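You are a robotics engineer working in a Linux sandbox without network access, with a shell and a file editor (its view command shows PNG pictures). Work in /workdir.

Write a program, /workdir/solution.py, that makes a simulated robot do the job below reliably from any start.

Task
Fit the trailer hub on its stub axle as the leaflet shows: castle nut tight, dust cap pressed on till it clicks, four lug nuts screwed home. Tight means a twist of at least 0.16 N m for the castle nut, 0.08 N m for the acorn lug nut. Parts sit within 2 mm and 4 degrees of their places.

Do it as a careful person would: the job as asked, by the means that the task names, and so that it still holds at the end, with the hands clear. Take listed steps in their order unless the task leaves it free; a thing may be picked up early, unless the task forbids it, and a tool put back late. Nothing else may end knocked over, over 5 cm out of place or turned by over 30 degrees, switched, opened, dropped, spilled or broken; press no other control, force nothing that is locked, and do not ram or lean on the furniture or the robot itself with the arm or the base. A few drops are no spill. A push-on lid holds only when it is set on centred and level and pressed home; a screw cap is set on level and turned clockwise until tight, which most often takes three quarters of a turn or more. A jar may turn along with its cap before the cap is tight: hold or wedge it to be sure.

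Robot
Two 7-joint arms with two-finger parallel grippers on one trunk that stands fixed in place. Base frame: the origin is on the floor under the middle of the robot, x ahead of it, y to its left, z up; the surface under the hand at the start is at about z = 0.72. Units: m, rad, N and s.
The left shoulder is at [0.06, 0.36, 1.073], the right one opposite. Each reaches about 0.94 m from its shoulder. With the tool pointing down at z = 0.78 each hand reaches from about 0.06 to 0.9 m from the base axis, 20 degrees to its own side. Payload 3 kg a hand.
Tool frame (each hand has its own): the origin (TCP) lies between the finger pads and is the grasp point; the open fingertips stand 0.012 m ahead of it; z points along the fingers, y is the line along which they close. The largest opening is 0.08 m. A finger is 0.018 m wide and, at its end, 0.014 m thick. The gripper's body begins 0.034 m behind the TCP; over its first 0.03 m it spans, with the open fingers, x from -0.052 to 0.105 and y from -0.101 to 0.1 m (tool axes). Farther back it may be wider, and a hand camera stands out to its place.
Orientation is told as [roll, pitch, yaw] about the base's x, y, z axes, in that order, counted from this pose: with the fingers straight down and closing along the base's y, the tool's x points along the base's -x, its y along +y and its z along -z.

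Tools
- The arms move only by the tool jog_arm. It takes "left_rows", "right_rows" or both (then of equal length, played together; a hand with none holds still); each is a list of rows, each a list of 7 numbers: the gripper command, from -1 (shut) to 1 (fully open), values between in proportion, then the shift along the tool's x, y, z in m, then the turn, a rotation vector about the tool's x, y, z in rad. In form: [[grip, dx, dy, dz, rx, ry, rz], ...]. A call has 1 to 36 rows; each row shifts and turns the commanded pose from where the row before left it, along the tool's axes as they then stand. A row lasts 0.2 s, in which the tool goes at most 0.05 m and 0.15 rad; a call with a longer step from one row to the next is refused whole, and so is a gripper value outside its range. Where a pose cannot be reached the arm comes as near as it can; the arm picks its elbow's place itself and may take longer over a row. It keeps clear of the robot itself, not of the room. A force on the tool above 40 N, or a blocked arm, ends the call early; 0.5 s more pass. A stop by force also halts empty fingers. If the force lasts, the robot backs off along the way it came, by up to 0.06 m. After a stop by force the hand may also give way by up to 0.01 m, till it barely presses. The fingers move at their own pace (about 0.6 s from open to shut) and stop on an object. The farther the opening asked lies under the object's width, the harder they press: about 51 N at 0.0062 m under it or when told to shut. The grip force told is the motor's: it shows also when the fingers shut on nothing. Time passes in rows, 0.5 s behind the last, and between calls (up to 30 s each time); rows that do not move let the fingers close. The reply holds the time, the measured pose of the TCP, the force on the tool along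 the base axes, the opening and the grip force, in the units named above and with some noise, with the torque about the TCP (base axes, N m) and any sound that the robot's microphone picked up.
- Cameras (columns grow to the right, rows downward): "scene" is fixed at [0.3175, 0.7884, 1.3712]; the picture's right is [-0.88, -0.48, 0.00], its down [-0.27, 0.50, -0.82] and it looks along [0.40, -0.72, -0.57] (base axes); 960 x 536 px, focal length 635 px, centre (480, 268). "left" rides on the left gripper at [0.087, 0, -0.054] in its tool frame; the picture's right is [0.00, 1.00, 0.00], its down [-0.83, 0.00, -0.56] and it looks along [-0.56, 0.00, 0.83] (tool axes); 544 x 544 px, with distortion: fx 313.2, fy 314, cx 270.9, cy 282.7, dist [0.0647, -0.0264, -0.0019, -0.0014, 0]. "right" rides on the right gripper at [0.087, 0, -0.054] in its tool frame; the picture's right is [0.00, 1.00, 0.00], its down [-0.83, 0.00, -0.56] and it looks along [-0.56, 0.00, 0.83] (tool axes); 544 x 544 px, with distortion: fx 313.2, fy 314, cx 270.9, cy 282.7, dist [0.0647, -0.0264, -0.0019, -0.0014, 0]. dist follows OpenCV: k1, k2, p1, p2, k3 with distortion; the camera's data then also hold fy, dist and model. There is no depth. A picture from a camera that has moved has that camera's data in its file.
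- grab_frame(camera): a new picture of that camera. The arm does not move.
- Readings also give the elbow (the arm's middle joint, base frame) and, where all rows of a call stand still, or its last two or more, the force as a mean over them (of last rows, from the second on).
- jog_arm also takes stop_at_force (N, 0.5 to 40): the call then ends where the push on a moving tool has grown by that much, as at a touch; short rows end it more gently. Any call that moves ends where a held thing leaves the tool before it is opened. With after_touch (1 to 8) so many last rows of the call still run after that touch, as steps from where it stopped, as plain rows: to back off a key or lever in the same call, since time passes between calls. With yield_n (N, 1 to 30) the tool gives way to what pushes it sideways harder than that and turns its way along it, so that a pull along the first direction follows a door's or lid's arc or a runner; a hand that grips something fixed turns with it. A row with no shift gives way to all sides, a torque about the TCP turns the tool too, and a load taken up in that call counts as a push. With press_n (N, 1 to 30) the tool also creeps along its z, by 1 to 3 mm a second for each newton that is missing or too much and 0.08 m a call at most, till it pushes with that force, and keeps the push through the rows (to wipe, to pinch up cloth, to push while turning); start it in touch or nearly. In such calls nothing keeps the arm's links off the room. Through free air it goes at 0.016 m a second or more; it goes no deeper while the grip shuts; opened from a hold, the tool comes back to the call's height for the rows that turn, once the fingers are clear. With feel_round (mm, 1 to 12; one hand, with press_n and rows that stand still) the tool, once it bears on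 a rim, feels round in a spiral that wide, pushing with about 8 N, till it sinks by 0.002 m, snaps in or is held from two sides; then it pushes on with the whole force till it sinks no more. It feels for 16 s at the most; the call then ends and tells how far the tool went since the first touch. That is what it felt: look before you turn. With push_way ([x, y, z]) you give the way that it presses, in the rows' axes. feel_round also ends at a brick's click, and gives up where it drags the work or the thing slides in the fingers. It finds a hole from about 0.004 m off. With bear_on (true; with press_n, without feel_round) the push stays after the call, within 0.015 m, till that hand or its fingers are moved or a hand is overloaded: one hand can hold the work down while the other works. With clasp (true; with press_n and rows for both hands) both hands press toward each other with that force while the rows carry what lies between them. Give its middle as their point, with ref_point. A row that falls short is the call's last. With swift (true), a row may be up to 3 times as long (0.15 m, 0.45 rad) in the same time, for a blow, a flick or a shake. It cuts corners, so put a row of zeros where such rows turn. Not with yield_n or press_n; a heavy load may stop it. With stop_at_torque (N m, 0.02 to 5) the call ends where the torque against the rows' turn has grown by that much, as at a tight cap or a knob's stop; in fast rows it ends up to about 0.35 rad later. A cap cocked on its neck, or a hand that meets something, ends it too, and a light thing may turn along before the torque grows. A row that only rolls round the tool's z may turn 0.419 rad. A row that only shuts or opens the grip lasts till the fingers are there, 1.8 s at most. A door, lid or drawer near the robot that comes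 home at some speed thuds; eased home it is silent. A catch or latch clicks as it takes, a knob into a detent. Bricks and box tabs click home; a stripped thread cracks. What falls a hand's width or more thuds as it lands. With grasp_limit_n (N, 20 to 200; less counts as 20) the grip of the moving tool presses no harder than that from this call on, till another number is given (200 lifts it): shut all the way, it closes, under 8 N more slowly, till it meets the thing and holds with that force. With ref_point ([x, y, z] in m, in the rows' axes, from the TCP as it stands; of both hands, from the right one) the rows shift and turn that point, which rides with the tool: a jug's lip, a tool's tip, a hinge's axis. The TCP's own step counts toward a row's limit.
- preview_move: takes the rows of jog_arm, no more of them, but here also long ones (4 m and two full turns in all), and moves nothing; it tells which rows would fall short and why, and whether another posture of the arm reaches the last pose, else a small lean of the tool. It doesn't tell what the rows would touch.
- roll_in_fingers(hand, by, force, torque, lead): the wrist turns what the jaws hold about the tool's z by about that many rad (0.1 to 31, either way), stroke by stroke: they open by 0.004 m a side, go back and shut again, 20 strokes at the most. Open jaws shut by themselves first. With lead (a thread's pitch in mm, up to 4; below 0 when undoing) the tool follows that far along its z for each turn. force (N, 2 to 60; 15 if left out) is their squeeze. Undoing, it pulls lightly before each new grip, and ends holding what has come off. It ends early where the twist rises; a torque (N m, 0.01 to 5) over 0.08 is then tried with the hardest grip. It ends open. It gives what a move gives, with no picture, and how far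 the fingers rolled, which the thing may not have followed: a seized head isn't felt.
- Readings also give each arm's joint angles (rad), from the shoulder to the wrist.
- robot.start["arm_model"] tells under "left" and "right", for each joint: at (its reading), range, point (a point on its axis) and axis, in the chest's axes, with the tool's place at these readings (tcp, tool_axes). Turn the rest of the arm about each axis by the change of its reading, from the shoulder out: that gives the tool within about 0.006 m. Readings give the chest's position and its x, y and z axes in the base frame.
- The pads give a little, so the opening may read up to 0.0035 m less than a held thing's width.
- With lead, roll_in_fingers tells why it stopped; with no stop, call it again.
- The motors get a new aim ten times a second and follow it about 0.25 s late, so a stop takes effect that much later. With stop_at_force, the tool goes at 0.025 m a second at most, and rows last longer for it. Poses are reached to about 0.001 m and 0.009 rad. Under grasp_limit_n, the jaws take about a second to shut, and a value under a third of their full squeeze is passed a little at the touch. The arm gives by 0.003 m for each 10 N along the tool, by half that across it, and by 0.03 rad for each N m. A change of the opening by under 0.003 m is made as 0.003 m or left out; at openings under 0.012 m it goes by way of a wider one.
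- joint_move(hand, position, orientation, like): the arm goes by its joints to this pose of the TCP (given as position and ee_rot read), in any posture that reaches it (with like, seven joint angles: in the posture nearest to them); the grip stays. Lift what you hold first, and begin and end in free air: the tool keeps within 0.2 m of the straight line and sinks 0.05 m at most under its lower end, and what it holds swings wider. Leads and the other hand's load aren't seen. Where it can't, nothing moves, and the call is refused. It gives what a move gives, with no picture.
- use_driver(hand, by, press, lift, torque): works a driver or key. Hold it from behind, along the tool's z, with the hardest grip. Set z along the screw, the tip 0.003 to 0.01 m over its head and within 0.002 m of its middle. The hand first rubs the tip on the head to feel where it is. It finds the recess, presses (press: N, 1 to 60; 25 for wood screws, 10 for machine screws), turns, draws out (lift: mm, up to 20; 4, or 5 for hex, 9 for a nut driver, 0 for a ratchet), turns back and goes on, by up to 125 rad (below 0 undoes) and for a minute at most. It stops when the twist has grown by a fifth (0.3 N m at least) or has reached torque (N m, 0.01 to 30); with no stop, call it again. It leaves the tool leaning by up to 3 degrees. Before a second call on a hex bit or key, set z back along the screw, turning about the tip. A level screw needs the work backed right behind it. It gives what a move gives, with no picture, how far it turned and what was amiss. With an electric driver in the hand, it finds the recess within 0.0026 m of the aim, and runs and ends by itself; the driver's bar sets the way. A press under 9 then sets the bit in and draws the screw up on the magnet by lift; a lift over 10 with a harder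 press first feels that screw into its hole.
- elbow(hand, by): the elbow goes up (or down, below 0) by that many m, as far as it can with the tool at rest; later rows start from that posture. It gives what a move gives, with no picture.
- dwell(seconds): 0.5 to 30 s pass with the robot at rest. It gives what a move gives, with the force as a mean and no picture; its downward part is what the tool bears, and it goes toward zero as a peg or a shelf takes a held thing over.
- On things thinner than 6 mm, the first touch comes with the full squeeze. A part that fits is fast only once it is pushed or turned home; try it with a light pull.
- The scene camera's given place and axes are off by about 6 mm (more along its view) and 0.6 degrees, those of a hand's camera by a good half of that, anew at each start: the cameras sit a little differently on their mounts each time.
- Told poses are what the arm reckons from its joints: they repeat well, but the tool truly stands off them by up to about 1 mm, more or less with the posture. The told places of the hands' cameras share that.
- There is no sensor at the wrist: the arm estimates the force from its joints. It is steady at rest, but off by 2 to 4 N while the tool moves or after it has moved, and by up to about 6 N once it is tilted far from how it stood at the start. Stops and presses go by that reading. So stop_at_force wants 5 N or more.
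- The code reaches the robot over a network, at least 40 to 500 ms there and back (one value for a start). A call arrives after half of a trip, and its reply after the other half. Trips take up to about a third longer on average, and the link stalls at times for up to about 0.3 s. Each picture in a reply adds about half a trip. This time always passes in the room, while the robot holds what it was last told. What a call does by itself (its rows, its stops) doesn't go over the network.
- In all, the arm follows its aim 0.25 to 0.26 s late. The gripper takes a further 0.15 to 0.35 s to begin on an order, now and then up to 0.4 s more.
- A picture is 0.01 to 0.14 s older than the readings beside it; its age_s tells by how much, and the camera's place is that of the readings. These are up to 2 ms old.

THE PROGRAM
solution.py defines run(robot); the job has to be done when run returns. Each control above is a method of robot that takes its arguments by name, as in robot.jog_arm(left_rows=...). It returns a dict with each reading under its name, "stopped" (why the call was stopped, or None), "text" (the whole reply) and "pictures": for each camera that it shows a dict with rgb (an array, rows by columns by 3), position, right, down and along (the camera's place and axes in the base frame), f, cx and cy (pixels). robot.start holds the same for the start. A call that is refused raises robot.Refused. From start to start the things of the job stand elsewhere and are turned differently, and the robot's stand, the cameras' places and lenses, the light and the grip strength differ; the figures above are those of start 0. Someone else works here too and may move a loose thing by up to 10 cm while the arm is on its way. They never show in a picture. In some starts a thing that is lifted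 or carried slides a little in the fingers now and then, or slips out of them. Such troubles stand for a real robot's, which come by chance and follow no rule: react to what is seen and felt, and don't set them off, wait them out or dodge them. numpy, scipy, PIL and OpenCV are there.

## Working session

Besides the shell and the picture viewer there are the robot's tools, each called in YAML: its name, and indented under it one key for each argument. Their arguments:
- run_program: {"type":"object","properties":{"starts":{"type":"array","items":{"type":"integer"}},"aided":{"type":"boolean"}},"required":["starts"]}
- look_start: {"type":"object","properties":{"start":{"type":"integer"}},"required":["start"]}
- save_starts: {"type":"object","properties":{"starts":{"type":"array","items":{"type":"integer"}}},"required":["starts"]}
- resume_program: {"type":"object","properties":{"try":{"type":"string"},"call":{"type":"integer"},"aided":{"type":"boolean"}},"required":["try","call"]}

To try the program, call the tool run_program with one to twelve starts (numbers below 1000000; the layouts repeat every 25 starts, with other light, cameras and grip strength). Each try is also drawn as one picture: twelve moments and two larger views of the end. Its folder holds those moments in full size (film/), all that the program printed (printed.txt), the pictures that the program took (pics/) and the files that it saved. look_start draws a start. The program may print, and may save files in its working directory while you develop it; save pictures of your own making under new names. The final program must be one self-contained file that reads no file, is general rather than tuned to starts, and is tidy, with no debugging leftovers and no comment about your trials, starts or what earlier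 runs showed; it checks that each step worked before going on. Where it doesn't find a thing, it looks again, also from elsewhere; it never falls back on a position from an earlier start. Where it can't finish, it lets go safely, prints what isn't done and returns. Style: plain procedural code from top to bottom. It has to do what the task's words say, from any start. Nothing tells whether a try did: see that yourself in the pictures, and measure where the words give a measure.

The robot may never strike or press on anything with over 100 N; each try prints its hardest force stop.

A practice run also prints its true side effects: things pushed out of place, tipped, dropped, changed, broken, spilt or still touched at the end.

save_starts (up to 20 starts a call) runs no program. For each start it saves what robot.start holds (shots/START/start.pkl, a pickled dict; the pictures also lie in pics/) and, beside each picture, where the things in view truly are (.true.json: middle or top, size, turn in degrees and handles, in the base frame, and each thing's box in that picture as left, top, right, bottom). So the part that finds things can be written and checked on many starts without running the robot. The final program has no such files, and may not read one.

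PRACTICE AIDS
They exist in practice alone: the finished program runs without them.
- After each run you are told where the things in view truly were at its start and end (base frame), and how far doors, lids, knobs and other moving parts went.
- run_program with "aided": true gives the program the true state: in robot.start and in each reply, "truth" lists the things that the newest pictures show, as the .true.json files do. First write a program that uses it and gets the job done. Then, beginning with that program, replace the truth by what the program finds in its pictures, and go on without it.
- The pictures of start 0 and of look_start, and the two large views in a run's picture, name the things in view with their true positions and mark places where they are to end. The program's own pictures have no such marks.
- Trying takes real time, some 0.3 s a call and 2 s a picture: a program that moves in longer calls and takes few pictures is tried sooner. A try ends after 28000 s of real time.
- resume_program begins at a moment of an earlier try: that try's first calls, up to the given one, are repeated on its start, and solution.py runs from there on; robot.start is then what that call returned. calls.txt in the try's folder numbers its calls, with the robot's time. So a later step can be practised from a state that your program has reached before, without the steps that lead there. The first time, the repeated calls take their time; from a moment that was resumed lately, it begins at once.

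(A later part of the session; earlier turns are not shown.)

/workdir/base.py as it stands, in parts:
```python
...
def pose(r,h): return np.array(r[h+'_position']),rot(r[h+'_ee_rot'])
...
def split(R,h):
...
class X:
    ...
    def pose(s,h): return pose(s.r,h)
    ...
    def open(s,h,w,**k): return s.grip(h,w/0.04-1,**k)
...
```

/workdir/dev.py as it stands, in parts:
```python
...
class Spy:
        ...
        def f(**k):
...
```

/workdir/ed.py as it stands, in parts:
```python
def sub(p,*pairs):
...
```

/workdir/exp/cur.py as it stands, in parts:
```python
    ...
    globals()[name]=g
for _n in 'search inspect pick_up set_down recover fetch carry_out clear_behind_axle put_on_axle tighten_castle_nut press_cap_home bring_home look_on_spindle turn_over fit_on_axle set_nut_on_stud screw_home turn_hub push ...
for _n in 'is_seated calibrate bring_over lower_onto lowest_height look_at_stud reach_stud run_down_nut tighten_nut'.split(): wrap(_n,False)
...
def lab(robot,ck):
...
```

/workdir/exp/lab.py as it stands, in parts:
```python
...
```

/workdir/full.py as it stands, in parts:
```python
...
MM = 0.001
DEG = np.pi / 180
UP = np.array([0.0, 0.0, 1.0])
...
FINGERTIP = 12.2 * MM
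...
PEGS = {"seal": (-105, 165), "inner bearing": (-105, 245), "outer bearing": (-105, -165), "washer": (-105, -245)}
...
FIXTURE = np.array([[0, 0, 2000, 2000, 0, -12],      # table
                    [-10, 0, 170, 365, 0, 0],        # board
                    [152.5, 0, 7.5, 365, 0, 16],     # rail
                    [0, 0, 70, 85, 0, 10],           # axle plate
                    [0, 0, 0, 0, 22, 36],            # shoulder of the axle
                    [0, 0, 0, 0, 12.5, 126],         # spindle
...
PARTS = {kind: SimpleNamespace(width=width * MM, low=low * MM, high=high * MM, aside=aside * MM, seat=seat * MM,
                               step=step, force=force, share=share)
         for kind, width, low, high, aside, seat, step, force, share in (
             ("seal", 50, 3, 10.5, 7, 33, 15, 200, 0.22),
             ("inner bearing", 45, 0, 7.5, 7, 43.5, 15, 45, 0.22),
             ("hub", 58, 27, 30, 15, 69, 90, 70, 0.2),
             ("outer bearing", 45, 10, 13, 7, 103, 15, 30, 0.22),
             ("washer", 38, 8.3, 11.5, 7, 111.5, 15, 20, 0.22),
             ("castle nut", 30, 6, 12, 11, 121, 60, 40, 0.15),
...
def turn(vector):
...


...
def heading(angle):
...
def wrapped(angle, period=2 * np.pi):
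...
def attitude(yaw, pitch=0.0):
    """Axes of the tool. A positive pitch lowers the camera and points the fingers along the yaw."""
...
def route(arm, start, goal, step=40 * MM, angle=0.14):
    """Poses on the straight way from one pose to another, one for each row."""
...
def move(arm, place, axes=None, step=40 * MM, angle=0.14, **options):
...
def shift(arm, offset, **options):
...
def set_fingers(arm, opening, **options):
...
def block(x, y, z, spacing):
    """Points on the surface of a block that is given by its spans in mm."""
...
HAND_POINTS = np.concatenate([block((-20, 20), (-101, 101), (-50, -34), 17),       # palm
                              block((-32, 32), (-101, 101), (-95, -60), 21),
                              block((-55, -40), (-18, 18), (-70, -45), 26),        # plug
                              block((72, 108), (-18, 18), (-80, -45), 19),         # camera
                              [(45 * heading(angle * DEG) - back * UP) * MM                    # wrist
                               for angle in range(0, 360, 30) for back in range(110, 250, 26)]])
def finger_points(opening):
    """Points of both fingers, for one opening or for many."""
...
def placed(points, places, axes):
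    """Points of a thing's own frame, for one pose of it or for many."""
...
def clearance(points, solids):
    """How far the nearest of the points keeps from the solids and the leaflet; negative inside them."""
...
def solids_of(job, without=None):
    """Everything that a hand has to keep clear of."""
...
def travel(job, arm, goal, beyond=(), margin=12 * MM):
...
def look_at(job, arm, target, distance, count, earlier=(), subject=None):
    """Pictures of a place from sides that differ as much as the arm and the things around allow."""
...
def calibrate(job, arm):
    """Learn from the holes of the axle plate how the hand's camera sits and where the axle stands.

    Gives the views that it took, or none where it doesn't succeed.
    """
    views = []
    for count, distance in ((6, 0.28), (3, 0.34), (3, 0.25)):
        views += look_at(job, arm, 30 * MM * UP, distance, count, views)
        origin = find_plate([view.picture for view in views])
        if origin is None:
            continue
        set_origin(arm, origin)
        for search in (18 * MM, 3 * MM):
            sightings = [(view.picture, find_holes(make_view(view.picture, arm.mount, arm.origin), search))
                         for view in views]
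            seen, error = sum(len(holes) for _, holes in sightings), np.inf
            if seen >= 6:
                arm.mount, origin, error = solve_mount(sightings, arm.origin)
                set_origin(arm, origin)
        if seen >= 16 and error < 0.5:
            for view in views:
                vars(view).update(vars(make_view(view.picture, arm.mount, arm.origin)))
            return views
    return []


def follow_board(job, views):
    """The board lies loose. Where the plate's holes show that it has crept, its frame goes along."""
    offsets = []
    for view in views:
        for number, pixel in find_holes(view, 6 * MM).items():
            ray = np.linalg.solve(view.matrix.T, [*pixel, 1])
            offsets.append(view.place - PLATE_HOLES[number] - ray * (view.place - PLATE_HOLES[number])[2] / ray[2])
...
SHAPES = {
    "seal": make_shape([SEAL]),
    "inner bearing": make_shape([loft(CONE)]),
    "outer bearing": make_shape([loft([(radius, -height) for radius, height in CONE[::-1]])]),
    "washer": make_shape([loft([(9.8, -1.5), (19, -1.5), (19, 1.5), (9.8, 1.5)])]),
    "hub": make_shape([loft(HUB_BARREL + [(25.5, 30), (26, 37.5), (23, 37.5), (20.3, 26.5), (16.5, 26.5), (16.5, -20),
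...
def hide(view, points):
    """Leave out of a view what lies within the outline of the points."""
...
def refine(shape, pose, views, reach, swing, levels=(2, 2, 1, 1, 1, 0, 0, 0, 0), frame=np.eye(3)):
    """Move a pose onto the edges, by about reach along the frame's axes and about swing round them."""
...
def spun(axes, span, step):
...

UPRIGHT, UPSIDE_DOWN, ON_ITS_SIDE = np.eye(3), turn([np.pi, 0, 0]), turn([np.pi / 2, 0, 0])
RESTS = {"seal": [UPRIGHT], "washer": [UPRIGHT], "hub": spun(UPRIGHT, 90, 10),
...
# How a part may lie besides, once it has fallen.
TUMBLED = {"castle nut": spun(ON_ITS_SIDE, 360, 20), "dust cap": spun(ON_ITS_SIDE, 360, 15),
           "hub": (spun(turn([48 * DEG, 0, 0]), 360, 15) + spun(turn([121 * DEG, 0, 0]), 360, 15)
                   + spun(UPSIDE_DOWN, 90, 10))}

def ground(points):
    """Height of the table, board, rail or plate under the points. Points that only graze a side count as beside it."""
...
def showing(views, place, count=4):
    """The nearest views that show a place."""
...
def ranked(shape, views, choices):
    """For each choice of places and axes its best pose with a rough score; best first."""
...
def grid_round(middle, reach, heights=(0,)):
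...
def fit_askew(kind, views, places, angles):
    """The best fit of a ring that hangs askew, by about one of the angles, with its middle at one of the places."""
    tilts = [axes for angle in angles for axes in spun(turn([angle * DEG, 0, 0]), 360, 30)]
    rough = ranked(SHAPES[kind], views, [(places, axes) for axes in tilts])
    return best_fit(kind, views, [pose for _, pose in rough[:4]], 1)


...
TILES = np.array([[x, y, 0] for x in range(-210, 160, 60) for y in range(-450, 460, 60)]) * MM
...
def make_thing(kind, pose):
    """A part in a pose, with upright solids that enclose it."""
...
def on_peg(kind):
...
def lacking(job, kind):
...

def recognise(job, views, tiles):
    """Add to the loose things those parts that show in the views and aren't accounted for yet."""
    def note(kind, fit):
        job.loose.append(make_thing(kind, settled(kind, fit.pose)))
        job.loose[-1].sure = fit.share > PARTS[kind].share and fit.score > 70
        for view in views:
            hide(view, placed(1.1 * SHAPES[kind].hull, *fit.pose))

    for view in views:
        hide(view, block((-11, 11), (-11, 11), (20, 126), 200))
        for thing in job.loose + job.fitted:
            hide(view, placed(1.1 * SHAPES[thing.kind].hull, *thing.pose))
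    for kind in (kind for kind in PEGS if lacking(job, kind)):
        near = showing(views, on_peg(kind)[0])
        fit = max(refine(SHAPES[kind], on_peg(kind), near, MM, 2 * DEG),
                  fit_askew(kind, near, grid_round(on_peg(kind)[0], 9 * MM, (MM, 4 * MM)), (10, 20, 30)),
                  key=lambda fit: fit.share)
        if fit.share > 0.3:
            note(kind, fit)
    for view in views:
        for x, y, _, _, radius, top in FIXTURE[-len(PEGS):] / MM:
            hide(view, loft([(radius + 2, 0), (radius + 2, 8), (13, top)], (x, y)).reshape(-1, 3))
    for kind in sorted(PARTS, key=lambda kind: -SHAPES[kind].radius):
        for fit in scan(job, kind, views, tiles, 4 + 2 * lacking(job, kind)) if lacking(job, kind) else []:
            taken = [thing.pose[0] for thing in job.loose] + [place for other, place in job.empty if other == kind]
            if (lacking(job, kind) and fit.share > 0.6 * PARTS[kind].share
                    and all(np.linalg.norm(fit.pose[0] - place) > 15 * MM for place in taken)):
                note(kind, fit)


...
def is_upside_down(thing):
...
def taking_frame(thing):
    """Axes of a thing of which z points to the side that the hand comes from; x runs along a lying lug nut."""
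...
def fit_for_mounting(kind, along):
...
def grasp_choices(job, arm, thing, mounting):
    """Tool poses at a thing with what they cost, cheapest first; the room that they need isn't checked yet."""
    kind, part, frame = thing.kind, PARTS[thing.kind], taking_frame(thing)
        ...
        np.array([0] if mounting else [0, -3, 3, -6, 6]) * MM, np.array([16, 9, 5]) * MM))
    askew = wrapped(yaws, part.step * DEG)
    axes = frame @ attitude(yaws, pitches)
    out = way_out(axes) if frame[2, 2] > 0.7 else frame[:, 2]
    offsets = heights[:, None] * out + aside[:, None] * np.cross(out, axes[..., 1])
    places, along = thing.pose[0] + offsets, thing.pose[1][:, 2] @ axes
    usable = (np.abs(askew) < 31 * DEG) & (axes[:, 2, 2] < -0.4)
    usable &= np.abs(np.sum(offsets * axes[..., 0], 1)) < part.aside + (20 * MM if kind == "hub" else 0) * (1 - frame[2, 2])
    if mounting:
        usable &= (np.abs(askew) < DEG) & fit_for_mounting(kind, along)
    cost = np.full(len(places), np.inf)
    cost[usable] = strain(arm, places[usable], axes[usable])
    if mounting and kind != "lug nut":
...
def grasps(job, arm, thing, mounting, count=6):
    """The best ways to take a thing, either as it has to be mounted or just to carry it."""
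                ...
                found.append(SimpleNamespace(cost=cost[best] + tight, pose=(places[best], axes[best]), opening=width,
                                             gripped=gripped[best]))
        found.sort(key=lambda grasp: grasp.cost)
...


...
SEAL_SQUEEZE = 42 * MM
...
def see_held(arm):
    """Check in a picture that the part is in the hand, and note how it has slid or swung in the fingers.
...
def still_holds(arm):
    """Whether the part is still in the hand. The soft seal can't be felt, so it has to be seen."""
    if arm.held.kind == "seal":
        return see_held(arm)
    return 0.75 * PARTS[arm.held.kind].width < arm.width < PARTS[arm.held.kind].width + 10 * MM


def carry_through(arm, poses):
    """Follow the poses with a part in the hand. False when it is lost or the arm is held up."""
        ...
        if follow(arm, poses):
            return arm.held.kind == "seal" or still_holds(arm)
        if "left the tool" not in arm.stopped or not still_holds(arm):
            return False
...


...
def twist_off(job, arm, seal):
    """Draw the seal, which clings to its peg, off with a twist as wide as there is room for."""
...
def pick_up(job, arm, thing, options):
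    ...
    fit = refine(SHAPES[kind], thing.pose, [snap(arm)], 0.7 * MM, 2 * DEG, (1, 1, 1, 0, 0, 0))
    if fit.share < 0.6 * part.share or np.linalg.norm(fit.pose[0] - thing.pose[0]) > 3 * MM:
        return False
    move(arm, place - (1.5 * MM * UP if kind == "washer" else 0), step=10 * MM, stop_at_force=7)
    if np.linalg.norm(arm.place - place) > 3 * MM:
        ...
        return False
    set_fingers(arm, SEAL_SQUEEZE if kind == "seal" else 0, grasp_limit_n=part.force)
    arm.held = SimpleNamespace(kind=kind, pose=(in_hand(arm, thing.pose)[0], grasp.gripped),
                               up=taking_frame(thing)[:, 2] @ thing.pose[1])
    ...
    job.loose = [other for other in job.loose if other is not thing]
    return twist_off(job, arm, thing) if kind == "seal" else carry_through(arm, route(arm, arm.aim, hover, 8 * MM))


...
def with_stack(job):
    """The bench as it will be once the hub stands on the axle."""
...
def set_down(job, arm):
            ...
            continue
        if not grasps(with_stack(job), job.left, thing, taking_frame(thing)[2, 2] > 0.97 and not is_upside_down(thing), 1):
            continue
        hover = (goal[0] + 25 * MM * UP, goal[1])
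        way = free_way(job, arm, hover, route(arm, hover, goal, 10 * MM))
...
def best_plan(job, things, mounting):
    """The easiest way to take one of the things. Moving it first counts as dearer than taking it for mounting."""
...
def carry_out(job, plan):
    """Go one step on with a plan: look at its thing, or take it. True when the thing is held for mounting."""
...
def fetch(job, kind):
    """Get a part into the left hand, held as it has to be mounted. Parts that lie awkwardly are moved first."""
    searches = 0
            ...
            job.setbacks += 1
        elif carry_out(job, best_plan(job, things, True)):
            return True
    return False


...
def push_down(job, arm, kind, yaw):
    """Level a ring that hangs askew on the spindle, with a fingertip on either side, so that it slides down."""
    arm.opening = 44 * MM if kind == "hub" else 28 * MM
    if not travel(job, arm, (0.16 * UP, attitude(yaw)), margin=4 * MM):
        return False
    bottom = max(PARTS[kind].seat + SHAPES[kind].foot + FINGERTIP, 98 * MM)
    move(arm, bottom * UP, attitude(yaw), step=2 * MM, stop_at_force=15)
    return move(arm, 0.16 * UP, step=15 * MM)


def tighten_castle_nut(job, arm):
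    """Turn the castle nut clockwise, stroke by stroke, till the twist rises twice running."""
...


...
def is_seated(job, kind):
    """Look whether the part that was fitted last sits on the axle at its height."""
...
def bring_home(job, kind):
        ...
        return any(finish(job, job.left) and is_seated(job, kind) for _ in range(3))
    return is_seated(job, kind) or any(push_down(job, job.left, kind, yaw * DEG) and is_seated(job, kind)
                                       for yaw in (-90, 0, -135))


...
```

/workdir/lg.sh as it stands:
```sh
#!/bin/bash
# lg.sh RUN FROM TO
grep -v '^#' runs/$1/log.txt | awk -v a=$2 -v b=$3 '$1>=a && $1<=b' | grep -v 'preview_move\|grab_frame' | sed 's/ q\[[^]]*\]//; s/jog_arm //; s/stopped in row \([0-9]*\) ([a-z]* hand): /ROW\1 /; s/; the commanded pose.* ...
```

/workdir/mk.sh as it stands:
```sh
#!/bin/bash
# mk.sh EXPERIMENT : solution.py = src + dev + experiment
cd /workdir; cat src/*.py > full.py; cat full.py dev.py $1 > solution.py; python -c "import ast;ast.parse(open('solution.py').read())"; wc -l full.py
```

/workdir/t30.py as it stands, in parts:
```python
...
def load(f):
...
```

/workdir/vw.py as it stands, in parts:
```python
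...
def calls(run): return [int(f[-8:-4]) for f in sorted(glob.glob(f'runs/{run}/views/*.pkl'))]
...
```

run_program:
  starts: [131,133,141]
  aided: true

```text
start 131: the program ran to its end; ended at 290 s after 244 calls; force stops 2, the hardest at 40 N; side effects: none; picture: runs/035_start131/film.png
truly, at the start (base frame, m): grease seal middle [0.66, 0.335, 0.743], turned -90.0 degrees; taper bearing middle [0.66, 0.415, 0.747], turned -90.0 degrees; taper bearing middle [0.66, 0.005, 0.747], turned -90.0 degrees; alloy trailer hub middle [0.783, 0.426, 0.77], turned 167.0 degrees; spindle washer middle [0.66, -0.075, 0.741], turned -90.0 degrees; castle nut middle [0.863, -0.154, 0.739], turned -21.0 degrees; dust cap middle [0.727, -0.087, 0.75], turned 10.0 degrees; acorn lug nut middle [0.897, 0.197, 0.742], turned 124.0 degrees; acorn lug nut middle [0.648, 0.142, 0.742], turned 87.0 degrees; acorn lug nut middle [0.569, 0.006, 0.73], turned -126.0 degrees; acorn lug nut middle [0.787, -0.186, 0.742], turned 144.0 degrees; stub axle middle [0.765, 0.17, 0.795], turned -90.0 degrees; trailer hub board middle [0.755, 0.17, 0.734], turned -90.0 degrees
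truly, at the end (base frame, m): grease seal middle [0.66, 0.335, 0.744], turned -78.0 degrees; taper bearing middle [0.651, 0.414, 0.747], turned -89.0 degrees; taper bearing middle [0.657, 0.004, 0.747], turned -89.0 degrees; alloy trailer hub middle [0.774, 0.427, 0.77], turned 168.0 degrees; spindle washer middle [0.658, -0.075, 0.741], turned -89.0 degrees; acorn lug nut middle [0.891, 0.2, 0.742], turned 124.0 degrees; acorn lug nut middle [0.643, 0.141, 0.742], turned 88.0 degrees; acorn lug nut middle [0.565, 0.005, 0.73], turned -130.0 degrees; stub axle middle [0.759, 0.171, 0.795], turned -89.0 degrees; trailer hub board middle [0.749, 0.171, 0.734], turned -89.0 degrees; trailer hub leaflet middle [1.063, 0.232, 0.853], turned -92.0 degrees
0.034 t0 9 w35 g7 > 9 w35 g5
0.038 t0 11 t5 w38 g3 > 12 t5 w38 g3
0.034 t0 43 w34 g0
0.038 t0 5 w38 g3 > 6 w38 g3 > thread 6 w47 g55 > 9 w37 g4
0.034 t0 8 w33 g6 > 7 w33 g6
0.038 t0 11 t7 w36 g4 > 11 t7 w36 g4
0.034 t0 10 w32 g7 > 11 w32 g7
0.038 t0 42 t22 w38 g0
0.034 t21 42/x-6 t21 w34 g0
0.038 t21 8 t17 w38 g3
0.034 t0 41 t16 w34 g0
0.038 t16 41 t22 w37 g0
0.034 t22 42 t22 w34 g0
0.038 t22 3 t24 w37 g2

start 133: the program ran to its end; ended at 253 s after 258 calls; force stops 0; side effects: none; picture: runs/035_start133/film.png
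truly, at the start (base frame, m): grease seal middle [0.66, 0.335, 0.743], turned -90.0 degrees; taper bearing middle [0.66, 0.415, 0.747], turned -90.0 degrees; taper bearing middle [0.66, 0.005, 0.747], turned -90.0 degrees; alloy trailer hub middle [0.787, 0.446, 0.77], turned 103.0 degrees; spindle washer middle [0.66, -0.075, 0.741], turned -90.0 degrees; castle nut middle [0.895, -0.11, 0.739], turned -85.0 degrees; dust cap middle [0.622, 0.142, 0.75], turned -8.0 degrees; acorn lug nut middle [0.69, -0.212, 0.73], turned -129.0 degrees; acorn lug nut middle [0.845, -0.223, 0.73], turned -74.0 degrees; acorn lug nut middle [0.611, -0.046, 0.742], turned -136.0 degrees; acorn lug nut middle [0.871, 0.281, 0.742], turned 151.0 degrees
truly, at the end (base frame, m): grease seal middle [0.67, 0.352, 0.744], turned -55.0 degrees; taper bearing middle [0.659, 0.416, 0.747], turned -90.0 degrees; taper bearing middle [0.66, 0.005, 0.747], turned -90.0 degrees; alloy trailer hub middle [0.786, 0.446, 0.77], turned 103.0 degrees; spindle washer middle [0.66, -0.075, 0.741], turned -90.0 degrees; castle nut middle [0.895, -0.11, 0.739], turned -85.0 degrees; dust cap middle [0.622, 0.142, 0.75], turned -8.0 degrees; acorn lug nut middle [0.69, -0.212, 0.73], turned -129.0 degrees; acorn lug nut middle [0.845, -0.223, 0.73], turned -74.0 degrees; acorn lug nut middle [0.611, -0.047, 0.742], turned -136.0 degrees; acorn lug nut middle [0.87, 0.281, 0.742], turned 151.0 degrees; stub axle middle [0.765, 0.17, 0.795], turned -90.0 degrees; trailer hub board middle [0.755, 0.17, 0.734], turned -90.0 degrees
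0.034 t0 5 w34 g5 > 5 w34 g5
0.038 t0 8 t6 w38 g3 > 8 t6 w38 g2
0.034 t0 5 w35 g4 > 5 w35 g4 > thread 5 w44 g42 > 8 w35 g4
0.038 t0 6 w38 g3 > 10 w38 g3 > thread 9 w46 g35 > 13 w38 g2
0.034 t0 6 w33 g5 > 6 w33 g5
0.038 t0 9 t8 w37 g3 > 9 t8 w37 g3
0.034 t0 43 w35 g0
0.038 t0 11 w38 g2 > 11 w38 g2
0.034 t0 5 w33 g5 > 5 w33 g5
0.038 t0 12 w38 g3 > 13 w38 g2
0.034 t0 4 w33 g5 > 4 w33 g6 > thread 3 w42 g43 > 7 w35 g4
0.038 t21 42 t20 w39 g0
lost (-95.0,182.0,12.0) 20

start 141: the program ran to its end; ended at 412 s after 272 calls; force stops 0; side effects: none; picture: runs/035_start141/film.png
truly, at the start (base frame, m): grease seal middle [0.66, 0.285, 0.743], turned -90.0 degrees; taper bearing middle [0.66, 0.365, 0.747], turned -90.0 degrees; taper bearing middle [0.66, -0.045, 0.747], turned -90.0 degrees; alloy trailer hub middle [0.786, 0.431, 0.77], turned 62.0 degrees; spindle washer middle [0.66, -0.125, 0.741], turned -90.0 degrees; castle nut middle [0.837, -0.197, 0.739], turned 51.0 degrees; dust cap middle [0.589, -0.058, 0.75], turned -102.0 degrees; acorn lug nut middle [0.63, 0.157, 0.742], turned 49.0 degrees; acorn lug nut middle [0.627, 0.01, 0.742], turned 28.0 degrees; acorn lug nut middle [0.896, 0.252, 0.742], turned -50.0 degrees; acorn lug nut middle [0.766, 0.004, 0.742], turned -87.0 degrees; stub axle middle [0.765, 0.12, 0.795], turned -90.0 degrees; trailer hub board middle [0.755, 0.12, 0.734], turned -90.0 degrees
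truly, at the end (base frame, m): grease seal middle [0.764, 0.121, 0.829], turned -87.0 degrees; taper bearing middle [0.66, 0.365, 0.747], turned -90.0 degrees; taper bearing middle [0.66, -0.045, 0.747], turned -90.0 degrees; alloy trailer hub middle [0.786, 0.431, 0.77], turned 62.0 degrees; spindle washer middle [0.66, -0.125, 0.741], turned -90.0 degrees; castle nut middle [0.837, -0.197, 0.739], turned 51.0 degrees; dust cap middle [0.589, -0.058, 0.75], turned -102.0 degrees; acorn lug nut middle [0.63, 0.157, 0.742], turned 49.0 degrees; acorn lug nut middle [0.626, 0.01, 0.742], turned 28.0 degrees; acorn lug nut middle [0.896, 0.252, 0.742], turned -50.0 degrees; acorn lug nut middle [0.766, 0.004, 0.742], turned -87.0 degrees; stub axle middle [0.765, 0.12, 0.795], turned -90.0 degrees; trailer hub board middle [0.755, 0.12, 0.734], turned -90.0 degrees; trailer hub leaflet middle [1.074, 0.079, 0.853], turned -81.0 degrees
0.034 t0 5 w34 g6 > 5 w34 g5
0.038 t0 5 w37 g3 > 5 w37 g3
0.034 t0 5 w34 g5 > 5 w34 g5 > thread 4 w43 g50 > 7 w34 g5
0.038 t0 5 w38 g3 > 5 w38 g2 > thread 5 w46 g38 > 8 w38 g3
0.034 t0 5 w34 g5 > 5 w34 g5
0.038 t0 6 w37 g3 > 5 w37 g3
0.034 t0 4 w34 g5 > 4 w34 g5
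0.038 t0 5 w37 g3 > 5 w37 g3
0.034 t0 5 w33 g5 > 5 w33 g6
0.038 t0 5 w37 g3 > 5 w37 g4
0.034 t0 5 w34 g6 > 5 w34 g5 > thread 5 w44 g51 > 8 w34 g5
lost on thread ['6 t17 w38 g3', '6 t17 w38 g2', 'thread 6 t17 w45 g38', '50/x3 t32 w37 g0']
```

```bash
cd /workdir; f(){ grep -v " way \|lacking\|> inspect\|< inspect\|> search\|< search\|> recover\|< recover\|< carry_out" runs/030_start$1/ev.txt | awk -v pat="DROPPED $2" '$0~pat{p=1} p' | head -$3 | sed 's/  */ /g' | cut -c1-200; }; echo 150; f 150 washer 18; echo 161;  grep -B12 "DROPPED washer" runs/030_start161/ev.txt | sed 's/  */ /g' | cut -c1-200; echo 160; grep -B3 -A5 "DROPPED dust" runs/030_start160/ev.txt | sed 's/  */ /g' | cut -c1-200; grep -h DROPPED runs/030_*/ev.txt | sed 's/  */ /g'
```

```text
150
338 558s DROPPED washer 4 of 14 (-52.3,-122.2,99.8) TRUE d(-16.7,-38.8,-98.8) y-66 t0
338 558s < bring_over L (0.0,0.0,139.5) 0.0000 = False 
338 558s < put_on_axle = False 
352 577s found washer(-69.4,-160.8,1.5) tilt0 dir63 TRUE d(0.4,-0.2,-0.5) y-66 t0
352 577s > fetch washer
352 577s > carry_out plan[washer (-69.4,-160.8,1.5) L m=True c=0.34]
361 590s close washer fit[(-69.2,-160.3,0.6) tilt1 dir67 sh0.49 sc615] 3 views TRUE d(0.2,-0.7,0.4) y-66 t0
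361 590s > carry_out plan[washer (-69.1,-160.3,1.5) L m=True c=0.39]
361 590s > pick_up L washer(-69.1,-160.3,1.5) tilt0 dir67 TRUE d(0.1,-0.7,-0.5) y-66 t0 [grasp[(-69.1,-160.3,12.8) pitch0 o54 c0.39] x6]
364 598s < pick_up = False 
364 598s > carry_out plan[washer (-69.1,-160.3,1.5) L m=True c=0.35]
373 610s close washer fit[(-71.2,-170.1,-0.1) tilt5 dir163 sh0.02 sc-129] 3 views TRUE d(94.2,-20.9,1.1) y-70 t0
385 627s found washer(23.4,-190.6,1.5) tilt0 dir66 TRUE d(-0.4,-0.4,-0.5) y-70 t0
385 627s > carry_out plan[washer (23.4,-190.6,1.5) L m=None c=inf]
394 641s close washer fit[(23.0,-190.6,1.2) tilt1 dir-158 sh0.40 sc428] 3 views TRUE d(0.0,-0.4,-0.2) y-70 t0
394 641s > carry_out plan[washer (22.8,-190.5,1.5) L m=None c=inf]
394 641s > pick_up L washer(22.8,-190.5,1.5) tilt0 dir-158 TRUE d(0.2,-0.5,-0.5) y-70 t0 []
394 641s < pick_up = False 
161
411 592s > fit_on_axle washer
411 592s > fetch washer
411 592s > carry_out plan[washer (-104.9,-244.9,9.5) R m=False c=1.21]
411 592s > inspect R washer(-104.9,-244.9,9.5) tilt0 dir175 TRUE d(-0.1,-0.1,-0.5) y-90 t0
422 608s close washer fit[(-104.8,-244.9,9.7) tilt1 dir137 sh0.46 sc583] 3 views TRUE d(-0.2,-0.1,-0.7) y-90 t0
422 608s < inspect = washer(-104.8,-244.9,9.5) tilt0 dir139 TRUE d(-0.2,-0.1,-0.5) y-90 t0 
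422 608s < carry_out = False 
422 608s > carry_out plan[washer (-104.8,-244.9,9.5) R m=False c=1.20]
422 608s > pick_up R washer(-104.8,-244.9,9.5) tilt0 dir139 TRUE d(-0.2,-0.1,-0.5) y-90 t0 [grasp[(-104.8,-244.9,13.5) pitch0 o54 c0.00] x6]
428 620s < pick_up = True 
428 620s > set_down R
429 620s way 54 54 58 58 59 59 59 59 59 46 38
433 626s DROPPED washer 6 of 11 (-150.2,-16.3,57.7) TRUE d(18.2,-86.7,-20.7) y-89 t0
160
204 337s DROPPED hub 3 of 12 (0.6,104.4,105.1) TRUE d(1.4,91.6,-67.1) y90 t0
271 463s DROPPED outer bearing 14 of 15 (-0.3,-0.3,155.9) TRUE d(-138.7,55.3,-148.9) y-62 t180
338 558s DROPPED washer 4 of 14 (-52.3,-122.2,99.8) TRUE d(-16.7,-38.8,-98.8) y-66 t0
140 255s DROPPED seal 4 of 14 (-77.4,47.5,71.2) TRUE d(-26.6,117.5,-60.2) y-71 t0
136 230s DROPPED seal 9 of 17 (-59.6,36.8,108.5) TRUE d(-38.4,24.2,-92.5) y-47 t32
211 329s DROPPED inner bearing 9 of 14 (-11.0,24.1,145.7) TRUE d(-21.0,51.9,-128.7) y-69 t0
278 423s DROPPED hub 8 of 13 (4.1,49.1,199.2) TRUE d(0.9,28.9,-151.2) y74 t0
345 539s DROPPED outer bearing 8 of 10 (0.1,0.1,154.9) TRUE d(-102.1,-174.1,-138.9) y36 t25
116 173s DROPPED seal 12 of 17 (-22.9,13.4,146.1) TRUE d(-34.1,25.6,-133.1) y-33 t0
140 217s DROPPED seal 13 of 17 (-1.6,-0.0,146.1) TRUE d(-44.4,30.0,-133.1) y-27 t0
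213 310s DROPPED inner bearing 4 of 14 (-42.1,98.5,74.0) TRUE d(-52.9,127.5,-59.0) y-95 t22
280 389s DROPPED hub 0 of 13 (48.4,201.4,105.0) TRUE d(9.6,30.6,-67.0) y-20 t0
413 574s DROPPED washer 4 of 14 (-53.0,-122.9,101.7) TRUE d(-16.0,-35.1,-100.7) y-71 t0
480 660s DROPPED castle nut 16 of 17 (-0.1,0.9,152.9) TRUE d(-133.9,-34.9,-145.9) y-86 t180
186 278s DROPPED seal 10 of 11 (-0.2,0.5,145.4) TRUE d(-26.8,62.5,-132.4) y79 t180
288 414s DROPPED inner bearing 13 of 14 (0.1,0.7,144.8) TRUE d(-0.1,-0.7,-100.8) y-65 t0
329 467s DROPPED hub 9 of 14 (-26.2,32.6,198.1) TRUE d(-20.8,32.4,-149.1) y-121 t2
433 626s DROPPED washer 6 of 11 (-150.2,-16.3,57.7) TRUE d(18.2,-86.7,-20.7) y-89 t0
```

View /workdir/runs/030_start161/film/11_937s.png

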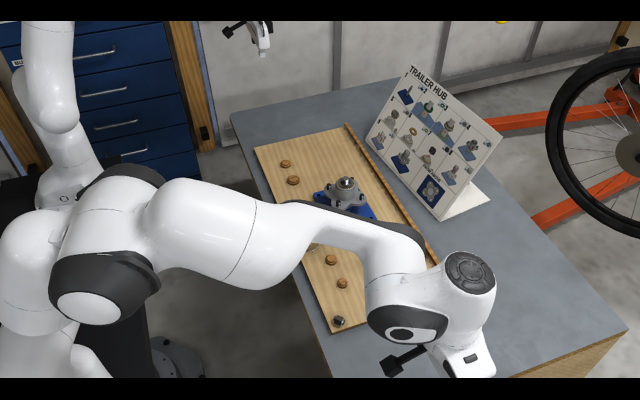

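```bash
cd /workdir; ls runs/030_start150/*.pkl runs/030_start154/*.pkl runs/030_start161/*.pkl | tr '\n' ' '; cat > t33.py <<'E'
import pickle,glob
from full import *
np.set_printoptions(precision=1,suppress=True,linewidth=200)
ck=sorted(glob.glob('runs/030_start150/ck_*.pkl'),key=lambda f:int(f.split('_')[-1][:-4]))[-1]
job,At=pickle.load(open(ck,'rb')); print(ck,At)
job.loose=[t for t in job.loose if t.kind!='washer']
for t in job.loose: print(t.kind,t.pose[0]*1000)
w=make_thing('washer',(np.array([22.8,-190.5,1.5])*MM,UPRIGHT)); job.loose.append(w)
for arm in (job.left,job.right):
    for m in (True,False):
        c=grasp_choices(job,arm,w,m); print(arm.name,m,len(c[0]),len(grasps(job,arm,w,m)), np.unique((c[1][:,2]*1000).round(1))[:12])
job,At=pickle.load(open('runs/030_start161/ck_411.pkl','rb'))
for t in job.loose: print(t.kind,t.pose[0]*1000)
E
python t33.py; grep -h "DROPPED dust\|DROPPED castle\|dust cap" runs/030_start160/ev.txt | sed 's/  */ /g' | tail -12 | cut -c1-180
```

```text
runs/030_start150/ck_113.pkl runs/030_start150/ck_151.pkl runs/030_start150/ck_184.pkl runs/030_start150/ck_251.pkl runs/030_start150/ck_318.pkl runs/030_start154/ck_113.pkl runs/030_start154/ck_191.pkl runs/030_start154/ck_258.pkl runs/030_start154/ck_325.pkl runs/030_start161/ck_239.pkl runs/030_start161/ck_309.pkl runs/030_start161/ck_378.pkl runs/030_start161/ck_411.pkl runs/030_start161/ck_93.pkl runs/030_start150/ck_318.pkl [0.8 0.2 0.7]
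dust cap [  68.3 -312.1   17.5]
castle nut [ -11.2 -331.1    7.5]
lug nut [ -18.6 -253.7   10.5]
lug nut [-103.8   11.    10.5]
lug nut [-121.8  -93.7   10.5]
lug nut [-155.   110.     9.5]
left True 60 0 [ 9.8 11.3 12.8]
left False 3408 0 [ 5.5  7.   8.5 10.  11.5 13. ]
right True 0 0 []
right False 4815 0 [ 5.5  7.   8.5 10.  11.5 13. ]
washer [-104.9 -244.9    9.5]
dust cap [-144.   -87.8   17.5]
castle nut [  -1.9 -321.9    7.5]
lug nut [ -40.1 -124.6   10.5]
lug nut [  63.6 -300.7   10.5]
lug nut [-154.6 -344.6   10.5]
lug nut [ 130.7 -192.7   10.5]
628 932s close dust cap fit[(-134.8,69.0,17.7) tilt0 dir-159 sh0.40 sc1030] 3 views TRUE d(-0.2,1.0,0.3) y1 t0
628 932s < inspect = dust cap(-134.8,68.9,17.5) tilt0 dir-158 TRUE d(-0.2,1.1,0.5) y1 t0 
628 932s > carry_out plan[dust cap (-134.8,68.9,17.5) L m=True c=0.01]
628 932s > pick_up L dust cap(-134.8,68.9,17.5) tilt0 dir-158 TRUE d(-0.2,1.1,0.5) y1 t0 [grasp[(-134.8,68.9,22.5) pitch-0 o74 c0.01] x6]
650 958s lacking ['dust cap'] 4 views
650 958s > bring_home dust cap
668 993s > look_on_spindle dust cap
677 1001s > fetch dust cap
729 1063s lacking ['dust cap'] 16 views
781 1140s lacking ['dust cap'] 16 views
833 1219s lacking ['dust cap'] 16 views
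885 1301s lacking ['dust cap'] 16 views
```

```bash
cd /workdir; sed 's/  */ /g' runs/030_start160/ev.txt | awk '$1>=628 && $1<=668' | cut -c1-200 | head -24; ./lg.sh 030_start160 629 640; python - <<'E'
from full import *
print(ground(np.array([[22.8,-190.5,0]])*MM)); w=make_thing('washer',(np.array([22.8,-190.5,1.5])*MM,UPRIGHT))
A=attitude(0.); p=np.array([22.8,-190.5,12.8])*MM
print(clearance(placed(finger_points(0.054),p,A),FIXTURE)*1000, clearance(placed(HAND_POINTS,p,A),FIXTURE)*1000)
import pickle
job,At=pickle.load(open('runs/030_start150/ck_318.pkl','rb'))
for t in job.fitted+job.loose: print(t.kind, clearance(placed(HAND_POINTS,p,A),t.solids)*1000)
print(job.unknown)
E
```

```text
628 932s close dust cap fit[(-134.8,69.0,17.7) tilt0 dir-159 sh0.40 sc1030] 3 views TRUE d(-0.2,1.0,0.3) y1 t0
628 932s < inspect = dust cap(-134.8,68.9,17.5) tilt0 dir-158 TRUE d(-0.2,1.1,0.5) y1 t0 
628 932s < carry_out = False 
628 932s > carry_out plan[dust cap (-134.8,68.9,17.5) L m=True c=0.01]
628 932s > pick_up L dust cap(-134.8,68.9,17.5) tilt0 dir-158 TRUE d(-0.2,1.1,0.5) y1 t0 [grasp[(-134.8,68.9,22.5) pitch-0 o74 c0.01] x6]
634 944s < pick_up = True 
634 944s < carry_out = True 
634 944s < fetch = True 
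634 944s > put_on_axle L
635 944s way 63 78 94 112 126 141 159 159 159 161
636 946s stop l (-67.4,34.9,139.4) goal (0.2,0.0,160.7) F [-1. 1.3 0.8] w42.7 stopped in row 7 (left hand): the held thing left the tool; ['heard: thud']
636 946s < bring_over L (0.0,0.0,155.5) 0.0000 = False 
636 946s < put_on_axle = False 
636 946s > recover L
637 947s stop l (-67.7,34.8,139.4) goal (-67.4,34.9,139.4) F [-1.9 1.2 -0.1] w65.5 ['heard: thud']
638 948s > search (-67.4,34.9,139.4) []
650 958s lacking ['dust cap'] 4 views
650 958s < search = None cpu6
650 958s < recover = None cpu6
650 958s > bring_home dust cap
650 958s > press_cap_home L
656 978s < press_cap_home = False 
656 978s > press_cap_home L
662 986s < press_cap_home = False 
630 937.8 l n=17  p[0.6291,0.139,0.7942] r[-0.004,0.002,-1.056] F[-0.7,0.7,0.0] T[-0.1,-0.21,0.04] w0.074 g0.0  
632 940.2 l n=4 {'force': 7} p[0.629,0.1389,0.7546] r[-0.003,0.002,-1.058] F[-0.2,0.9,1.1] T[-0.06,-0.25,0.2] w0.074 g0.1  
633 942.4 l n=1 {'lim': 20} p[0.6291,0.1389,0.7547] r[-0.003,0.002,-1.058] F[-0.3,0.9,1.1] T[-0.07,-0.26,0.21] w0.0576 g16.4  
634 944.0 l n=5  p[0.6294,0.1395,0.7941] r[-0.002,0.0,-1.058] F[-1.0,1.3,-2.1] T[-0.04,-0.21,-0.12] w0.0576 g16.2  
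636 946.1 l n=10  p[0.6966,0.1051,0.8714] r[0.003,0.0,-0.53] F[-1.0,1.3,0.8] T[-0.14,-0.41,0.01] w0.0427 g0.2 ROW7 the held thing left the tool
637 947.3 l n=1  p[0.6963,0.105,0.8714] r[0.005,0.0,-0.529] F[-1.9,1.2,-0.1] T[-0.02,-0.48,0.11] w0.0655 g0.0  ['heard: thud']
638 948.5 l n=3  p[0.6959,0.1049,0.9114] r[0.005,0.0,-0.529] F[-1.1,1.9,-1.2] T[-0.06,-0.46,-0.09] w0.0655 g0.0  
640 949.6 l n=2  p[0.6644,0.1456,0.8925] r[0.0,-0.002,-0.699] F[-0.8,0.1,0.2] T[0.09,-0.32,0.15] w0.0796 g0.0  
[0.]
0.6000000000000015 37.07411495909241
seal 65.44112309132237
inner bearing 67.04378817092785
hub 35.801964505282236
outer bearing 67.04378817092785
washer 52.01788089539067
dust cap 13.04134413995021
castle nut 40.27789430107567
lug nut 26.47968532267371
lug nut 122.42999999999998
lug nut 80.00277372422717
lug nut 122.42999999999998
[]
```

```bash
cd /workdir; python - <<'E'
from ed import *
# rings leaning anywhere, flipped on pegs, perched on other parts
sub('src/g_find.py',
'''TUMBLED = {"castle nut": spun(ON_ITS_SIDE, 360, 20), "dust cap": spun(ON_ITS_SIDE, 360, 15),
           "hub": (spun(turn([48 * DEG, 0, 0]), 360, 15) + spun(turn([121 * DEG, 0, 0]), 360, 15)
                   + spun(UPSIDE_DOWN, 90, 10))}''',
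'''TUMBLED = {"seal": tilted((12, 24, 36)), "washer": tilted((12, 24, 36)),
           "inner bearing": tilted((14, 28, 152, 166)), "outer bearing": tilted((14, 28, 152, 166)),
           "castle nut": tilted((90,), 20), "dust cap": tilted((90,), 15),
           "hub": tilted((48, 121), 15) + spun(UPSIDE_DOWN, 90, 10)}''',
'''UPRIGHT, UPSIDE_DOWN, ON_ITS_SIDE =''',
'''def tilted(angles, step=30):
    return [axes for angle in angles for axes in spun(turn([angle * DEG, 0, 0]), 360, step)]


UPRIGHT, UPSIDE_DOWN, ON_ITS_SIDE =''',
'''    tilts = [axes for angle in angles for axes in spun(turn([angle * DEG, 0, 0]), 360, 30)]
    rough = ranked(SHAPES[kind], views, [(places, axes) for axes in tilts])
''','''    rough = ranked(SHAPES[kind], views, [(places, axes) for axes in tilted(angles)])
''')
sub('src/h_things.py',
'''    for view in views:
        hide(view, block((-11, 11), (-11, 11), (20, 126), 200))
        for thing in job.loose + job.fitted:
            hide(view, placed(1.1 * SHAPES[thing.kind].hull, *thing.pose))
    for kind in (kind for kind in PEGS if lacking(job, kind)):
        near = showing(views, on_peg(kind)[0])
        fit = max(refine(SHAPES[kind], on_peg(kind), near, MM, 2 * DEG),
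                  fit_askew(kind, near, grid_round(on_peg(kind)[0], 9 * MM, (MM, 4 * MM)), (10, 20, 30)),
                  key=lambda fit: fit.share)
        if fit.share > 0.3:
            note(kind, fit)
''','''    for view in views:
        hide(view, block((-11, 11), (-11, 11), (20, 126), 200))
    for kind in (kind for kind in PEGS if lacking(job, kind)):
        fit = max((fit_perched(kind, views, place) for place in perches(job, kind)), key=lambda fit: fit.share)
        if fit.share > 0.3:
            note(kind, fit)
    for view in views:
        for thing in job.loose + job.fitted:
            hide(view, placed(1.1 * SHAPES[thing.kind].hull, *thing.pose))
''',
'''def recognise(job, views, tiles):''',
'''def perches(job, kind):
    """Where a ring may sit off the ground: on its peg or, once it has fallen, on top of another part."""
    tops = [np.append(thing.pose[0][:2], thing.solids[0, 5]) for thing in job.loose
            if job.setbacks > 1 and thing.kind in ("hub", "castle nut", "dust cap")]
    return [on_peg(kind)[0]] + [top + SHAPES[kind].foot * UP for top in tops]


def fit_perched(kind, views, place):
    near, angles = showing(views, place), (0, 12, 24) + (156, 168, 180) * ("bearing" in kind)
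    return max(refine(SHAPES[kind], (place, UPRIGHT), near, MM, 2 * DEG),
               fit_askew(kind, near, grid_round(place, 18 * MM, (0, 3 * MM)), angles), key=lambda fit: fit.share)


def recognise(job, views, tiles):''')
sub('src/i_grasp.py',
'''    askew = wrapped(yaws, part.step * DEG)
''','''    askew = wrapped(yaws, part.step * DEG)
    # A flat ring is reached by the lower corners of leaning fingers.
    corner = (9 * MM * np.abs(np.sin(pitches)) + FINGERTIP * (np.cos(pitches) - 1)) * (kind in ("seal", "washer"))
''',
'''    offsets = heights[:, None] * out +''','''    offsets = (heights + corner)[:, None] * out +''',
'''    usable &= np.abs(np.sum(offsets * axes[..., 0], 1)) < part.aside + (20 * MM if kind == "hub" else 0) * (1 - frame[2, 2])
    if mounting:
        usable &= (np.abs(askew) < DEG) & fit_for_mounting(kind, along)
''','''    overhang = part.aside + 20 * MM * (1 - frame[2, 2]) * (kind == "hub")
    usable &= np.abs(np.sum(offsets * axes[..., 0], 1)) < overhang
    if mounting:
        usable &= (np.abs(askew) < DEG) & fit_for_mounting(kind, along) & (kind != "seal" or frame[2, 2] > 0.99)
''',
'''                                             gripped=gripped[best]))''','''                                             gripped=gripped[best], light=mounting and thing.kind == "seal"))''',
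'''    """Whether the part is still in the hand. The soft seal can't be felt, so it has to be seen."""
    if arm.held.kind == "seal":
        return see_held(arm)
''','''    """Whether the part is still in the hand. In a light grip the soft seal can't be felt, so it has to be seen."""
    if arm.held.kind == "seal":
        return see_held(arm) if arm.opening else arm.width > 15 * MM
''',
'''    if fit.share < 0.6 * part.share or np.linalg.norm(fit.pose[0] - thing.pose[0]) > 3 * MM:
        return False
''','''    # Something may hide the thing from here, so this last look isn't allowed to hold up the job for good.
    if job.setbacks < 3 and (fit.share < 0.6 * part.share or np.linalg.norm(fit.pose[0] - thing.pose[0]) > 3 * MM):
        return False
''',
'''    set_fingers(arm, SEAL_SQUEEZE if kind == "seal" else 0, grasp_limit_n=part.force)
''','''    set_fingers(arm, SEAL_SQUEEZE if grasp.light else 0, grasp_limit_n=200 if grasp.light else part.force)
''',
'''    return twist_off(job, arm, thing) if kind == "seal" else carry_through(arm, route(arm, arm.aim, hover, 8 * MM))
''','''    return twist_off(job, arm, thing) if grasp.light else carry_through(arm, route(arm, arm.aim, hover, 8 * MM))
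''',
'''            return arm.held.kind == "seal" or still_holds(arm)
''','''            return arm.opening > 0 or still_holds(arm)
''',
'''        if not grasps(with_stack(job), job.left, thing, taking_frame(thing)[2, 2] > 0.97 and not is_upside_down(thing), 1):
            continue
''','''        if not grasps(with_stack(job), job.left, thing, taking_frame(thing)[2, 2] > 0.995 and not is_upside_down(thing), 1):
            continue
''',
'''        elif carry_out(job, best_plan(job, things, True)):
            return True
''','''            continue
        plan = best_plan(job, things, True)
        neighbours = [thing for thing in job.loose
                      if thing.kind != kind and np.linalg.norm(thing.pose[0] - plan.thing.pose[0]) < 90 * MM]
        if plan.thing.looked and not plan.options and neighbours:
            plan = best_plan(job, neighbours, False)
        if carry_out(job, plan):
            return True
''',
'''Parts that lie awkwardly are moved first."""''','''What lies awkwardly or in the way is moved."""''')
sub('src/a_head.py','("seal", 50, 3, 10.5, 7, 33, 15, 200, 0.22)','("seal", 50, 3, 10.5, 8, 33, 15, 30, 0.22)','("washer", 38, 8.3, 11.5, 7,','("washer", 38, 8.3, 11.5, 8,')
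sub('src/j_mount.py',
'''def tighten_castle_nut(job, arm):''',
'''def centre_seal(job, arm):
    """Where the seal has caught on the edge of its land, take it from the side and lead it to the middle."""
    views = look_at(job, arm, PARTS["seal"].seat * UP, 0.165, 3, subject=job.fitted[-1])
    fit = fit_askew("seal", views, grid_round((PARTS["seal"].seat + 4 * MM) * UP, 3 * MM), (5, 12))
    arm.opening = 66 * MM
    for yaw in np.array([200, 180, 220, 160] if fit.share > PARTS["seal"].share else []) * DEG:
        middle, axes = 44 * MM * UP + 8 * MM * heading(yaw), attitude(yaw, -60 * DEG)
        way_in = route(arm, (middle + 50 * MM * (heading(yaw) + UP), axes), (middle, axes), 10 * MM)
        room = clearance(placed(HAND_POINTS, *map(np.array, zip(*way_in))), solids_of(job)).min()
        if room > 2 * MM and travel(job, arm, way_in[0], way_in, 4 * MM):
            if move(arm, middle + fit.pose[0] * [1, 1, 0], step=10 * MM, stop_at_force=7):
                set_fingers(arm, 48 * MM, grasp_limit_n=200)
                move(arm, middle, step=2 * MM, stop_at_force=7)
                shift(arm, -2 * MM * UP, stop_at_force=7)
                set_fingers(arm, 66 * MM)
            return move(arm, way_in[0][0], step=15 * MM)
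    return False


def tighten_castle_nut(job, arm):''',
'''    return is_seated(job, kind) or any(push_down(job, job.left, kind, yaw * DEG) and is_seated(job, kind)
                                       for yaw in (-90, 0, -135))
''','''    for yaw in (-90, 0, -135):
        if is_seated(job, kind):
            return True
        if not (kind == "seal" and centre_seal(job, job.left)):
            push_down(job, job.left, kind, yaw * DEG)
    return is_seated(job, kind)
''',
'''    if not travel(job, arm, (0.16 * UP, attitude(yaw)), margin=4 * MM):
        return False
    bottom = max(PARTS[kind].seat + SHAPES[kind].foot + FINGERTIP, 98 * MM)
    move(arm, bottom * UP, attitude(yaw), step=2 * MM, stop_at_force=15)
    return move(arm, 0.16 * UP, step=15 * MM)
''','''    if travel(job, arm, (0.16 * UP, attitude(yaw)), margin=4 * MM):
        bottom = max(PARTS[kind].seat + SHAPES[kind].foot + FINGERTIP, 98 * MM)
        move(arm, bottom * UP, attitude(yaw), step=2 * MM, stop_at_force=15)
        move(arm, 0.16 * UP, step=15 * MM)
''')
E
cat src/*.py > full.py; cat > t34.py <<'E'
import pickle,glob,time,sys
from vw import *
def test(run,ck,kind,a,b,setbacks=2,drop=()):
    job,At=pickle.load(open(f'runs/{run}/{ck}','rb')); job.setbacks=setbacks
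    job.loose=[t for t in job.loose if t.kind!=kind]
    views=[load(run,c) for c in calls(run) if a<=c<=b]; t=time.time(); n=len(job.loose)
    recognise(job,views,TILES if len(views)>6 else TILES[np.linalg.norm(TILES,axis=1)<0.19])
    print(run,kind,len(views),'views',[(t.kind,t.pose[0]*1000,round(np.degrees(np.arccos(t.pose[1][2,2]))),t.sure) for t in job.loose[n:]],'%.0fs'%(time.time()-t))
test('030_start154','ck_325.pkl','outer bearing',348,359,1)
test('030_start154','ck_325.pkl','outer bearing',381,432)
test('030_start161','ck_411.pkl','washer',436,449,1)
test('030_start161','ck_411.pkl','washer',450,501)
test('030_start160',sorted(glob.glob('runs/030_start160/ck_*'),key=lambda f:int(f.split('_')[-1][:-4]))[-1].split('/')[-1],'dust cap',678,729)
test('030_start159','ck_93.pkl','seal',194,245)
E
export OMP_NUM_THREADS=1 OPENBLAS_NUM_THREADS=1; python t34.py; python t33.py | grep "left\|right"
```

```text
030_start154 outer bearing 4 views [('outer bearing', array([-55.88, -15.25,  23.26]), 161, np.False_)] 8s
030_start154 outer bearing 16 views [('outer bearing', array([-101.32, -173.71,   15.64]), 156, np.True_)] 2s
030_start161 washer 4 views [] 4s
030_start161 washer 16 views [('washer', array([-132.5 , -103.07,   36.85]), 0, np.True_)] 1s
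030_start160 dust cap 16 views [] 19s
030_start159 seal 16 views [] 24s
left True 63 6 [11.2 11.4 12.7 12.9 14.2 14.4]
left False 3339 6 [6.9 7.1 7.7 7.8 7.9 8.1 8.2 8.3 8.4 8.5 8.6 9.2]
right True 0 0 []
right False 4809 6 [6.9 7.1 7.7 7.8 7.9 8.1 8.2 8.3 8.4 8.5 8.6 9.2]
```

```bash
cd /workdir; export OMP_NUM_THREADS=1 OPENBLAS_NUM_THREADS=1; sed -i "s/turn_hub push_down'/turn_hub push_down centre_seal'/" exp/main.py; tail -15 exp/drop.py | sed -n '2,$p' > exp/drop_only.py; head -3 exp/drop_only.py; cat exp/main.py exp/drop_only.py > exp/cur.py; ./mk.sh exp/cur.py; timeout 550 python t26.py 0 0 7 13 2>&1 | tail -5 | cut -c1-300
```

```text
MAX_SEARCHES=6; LIMIT=5000
DROPS={}; RNG=None; _carry=carry_through
def carry_through(arm,poses):
1767 full.py
[ 56  56  56  59  64  68  71  72  72  72  72  72  72  72  72  72  72  94 115 120 122 122 122 105]
[ 56  56  56  58  63  67  69  70  70  70  70  70  70  70  70  70  89 108 120 122 122 122 105]
[ 56  56  56  56  58  61  62  62  62  62  62  62  62  62  70  70  86 102 112 121 122 122 105]
[ 56  56  56  58  63  67  69  70  70  70  70  70  70  70  75  82  82 102 121 140 143 143 143 124 105]
13 lL>-135,-50 | s:6/12^146 i:7/14^146 h:12/12^203 o:7/17^155 w:8/14^146 cR>-155,-290 c:7/21^153 dR>-35,-150 d:9/10^161 l:6/24^123 lR>-155,-10 l:6/23^123 lR>-155,-310 l:6/23^123 lR>-95,-310 l:8/25^143 20s
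```

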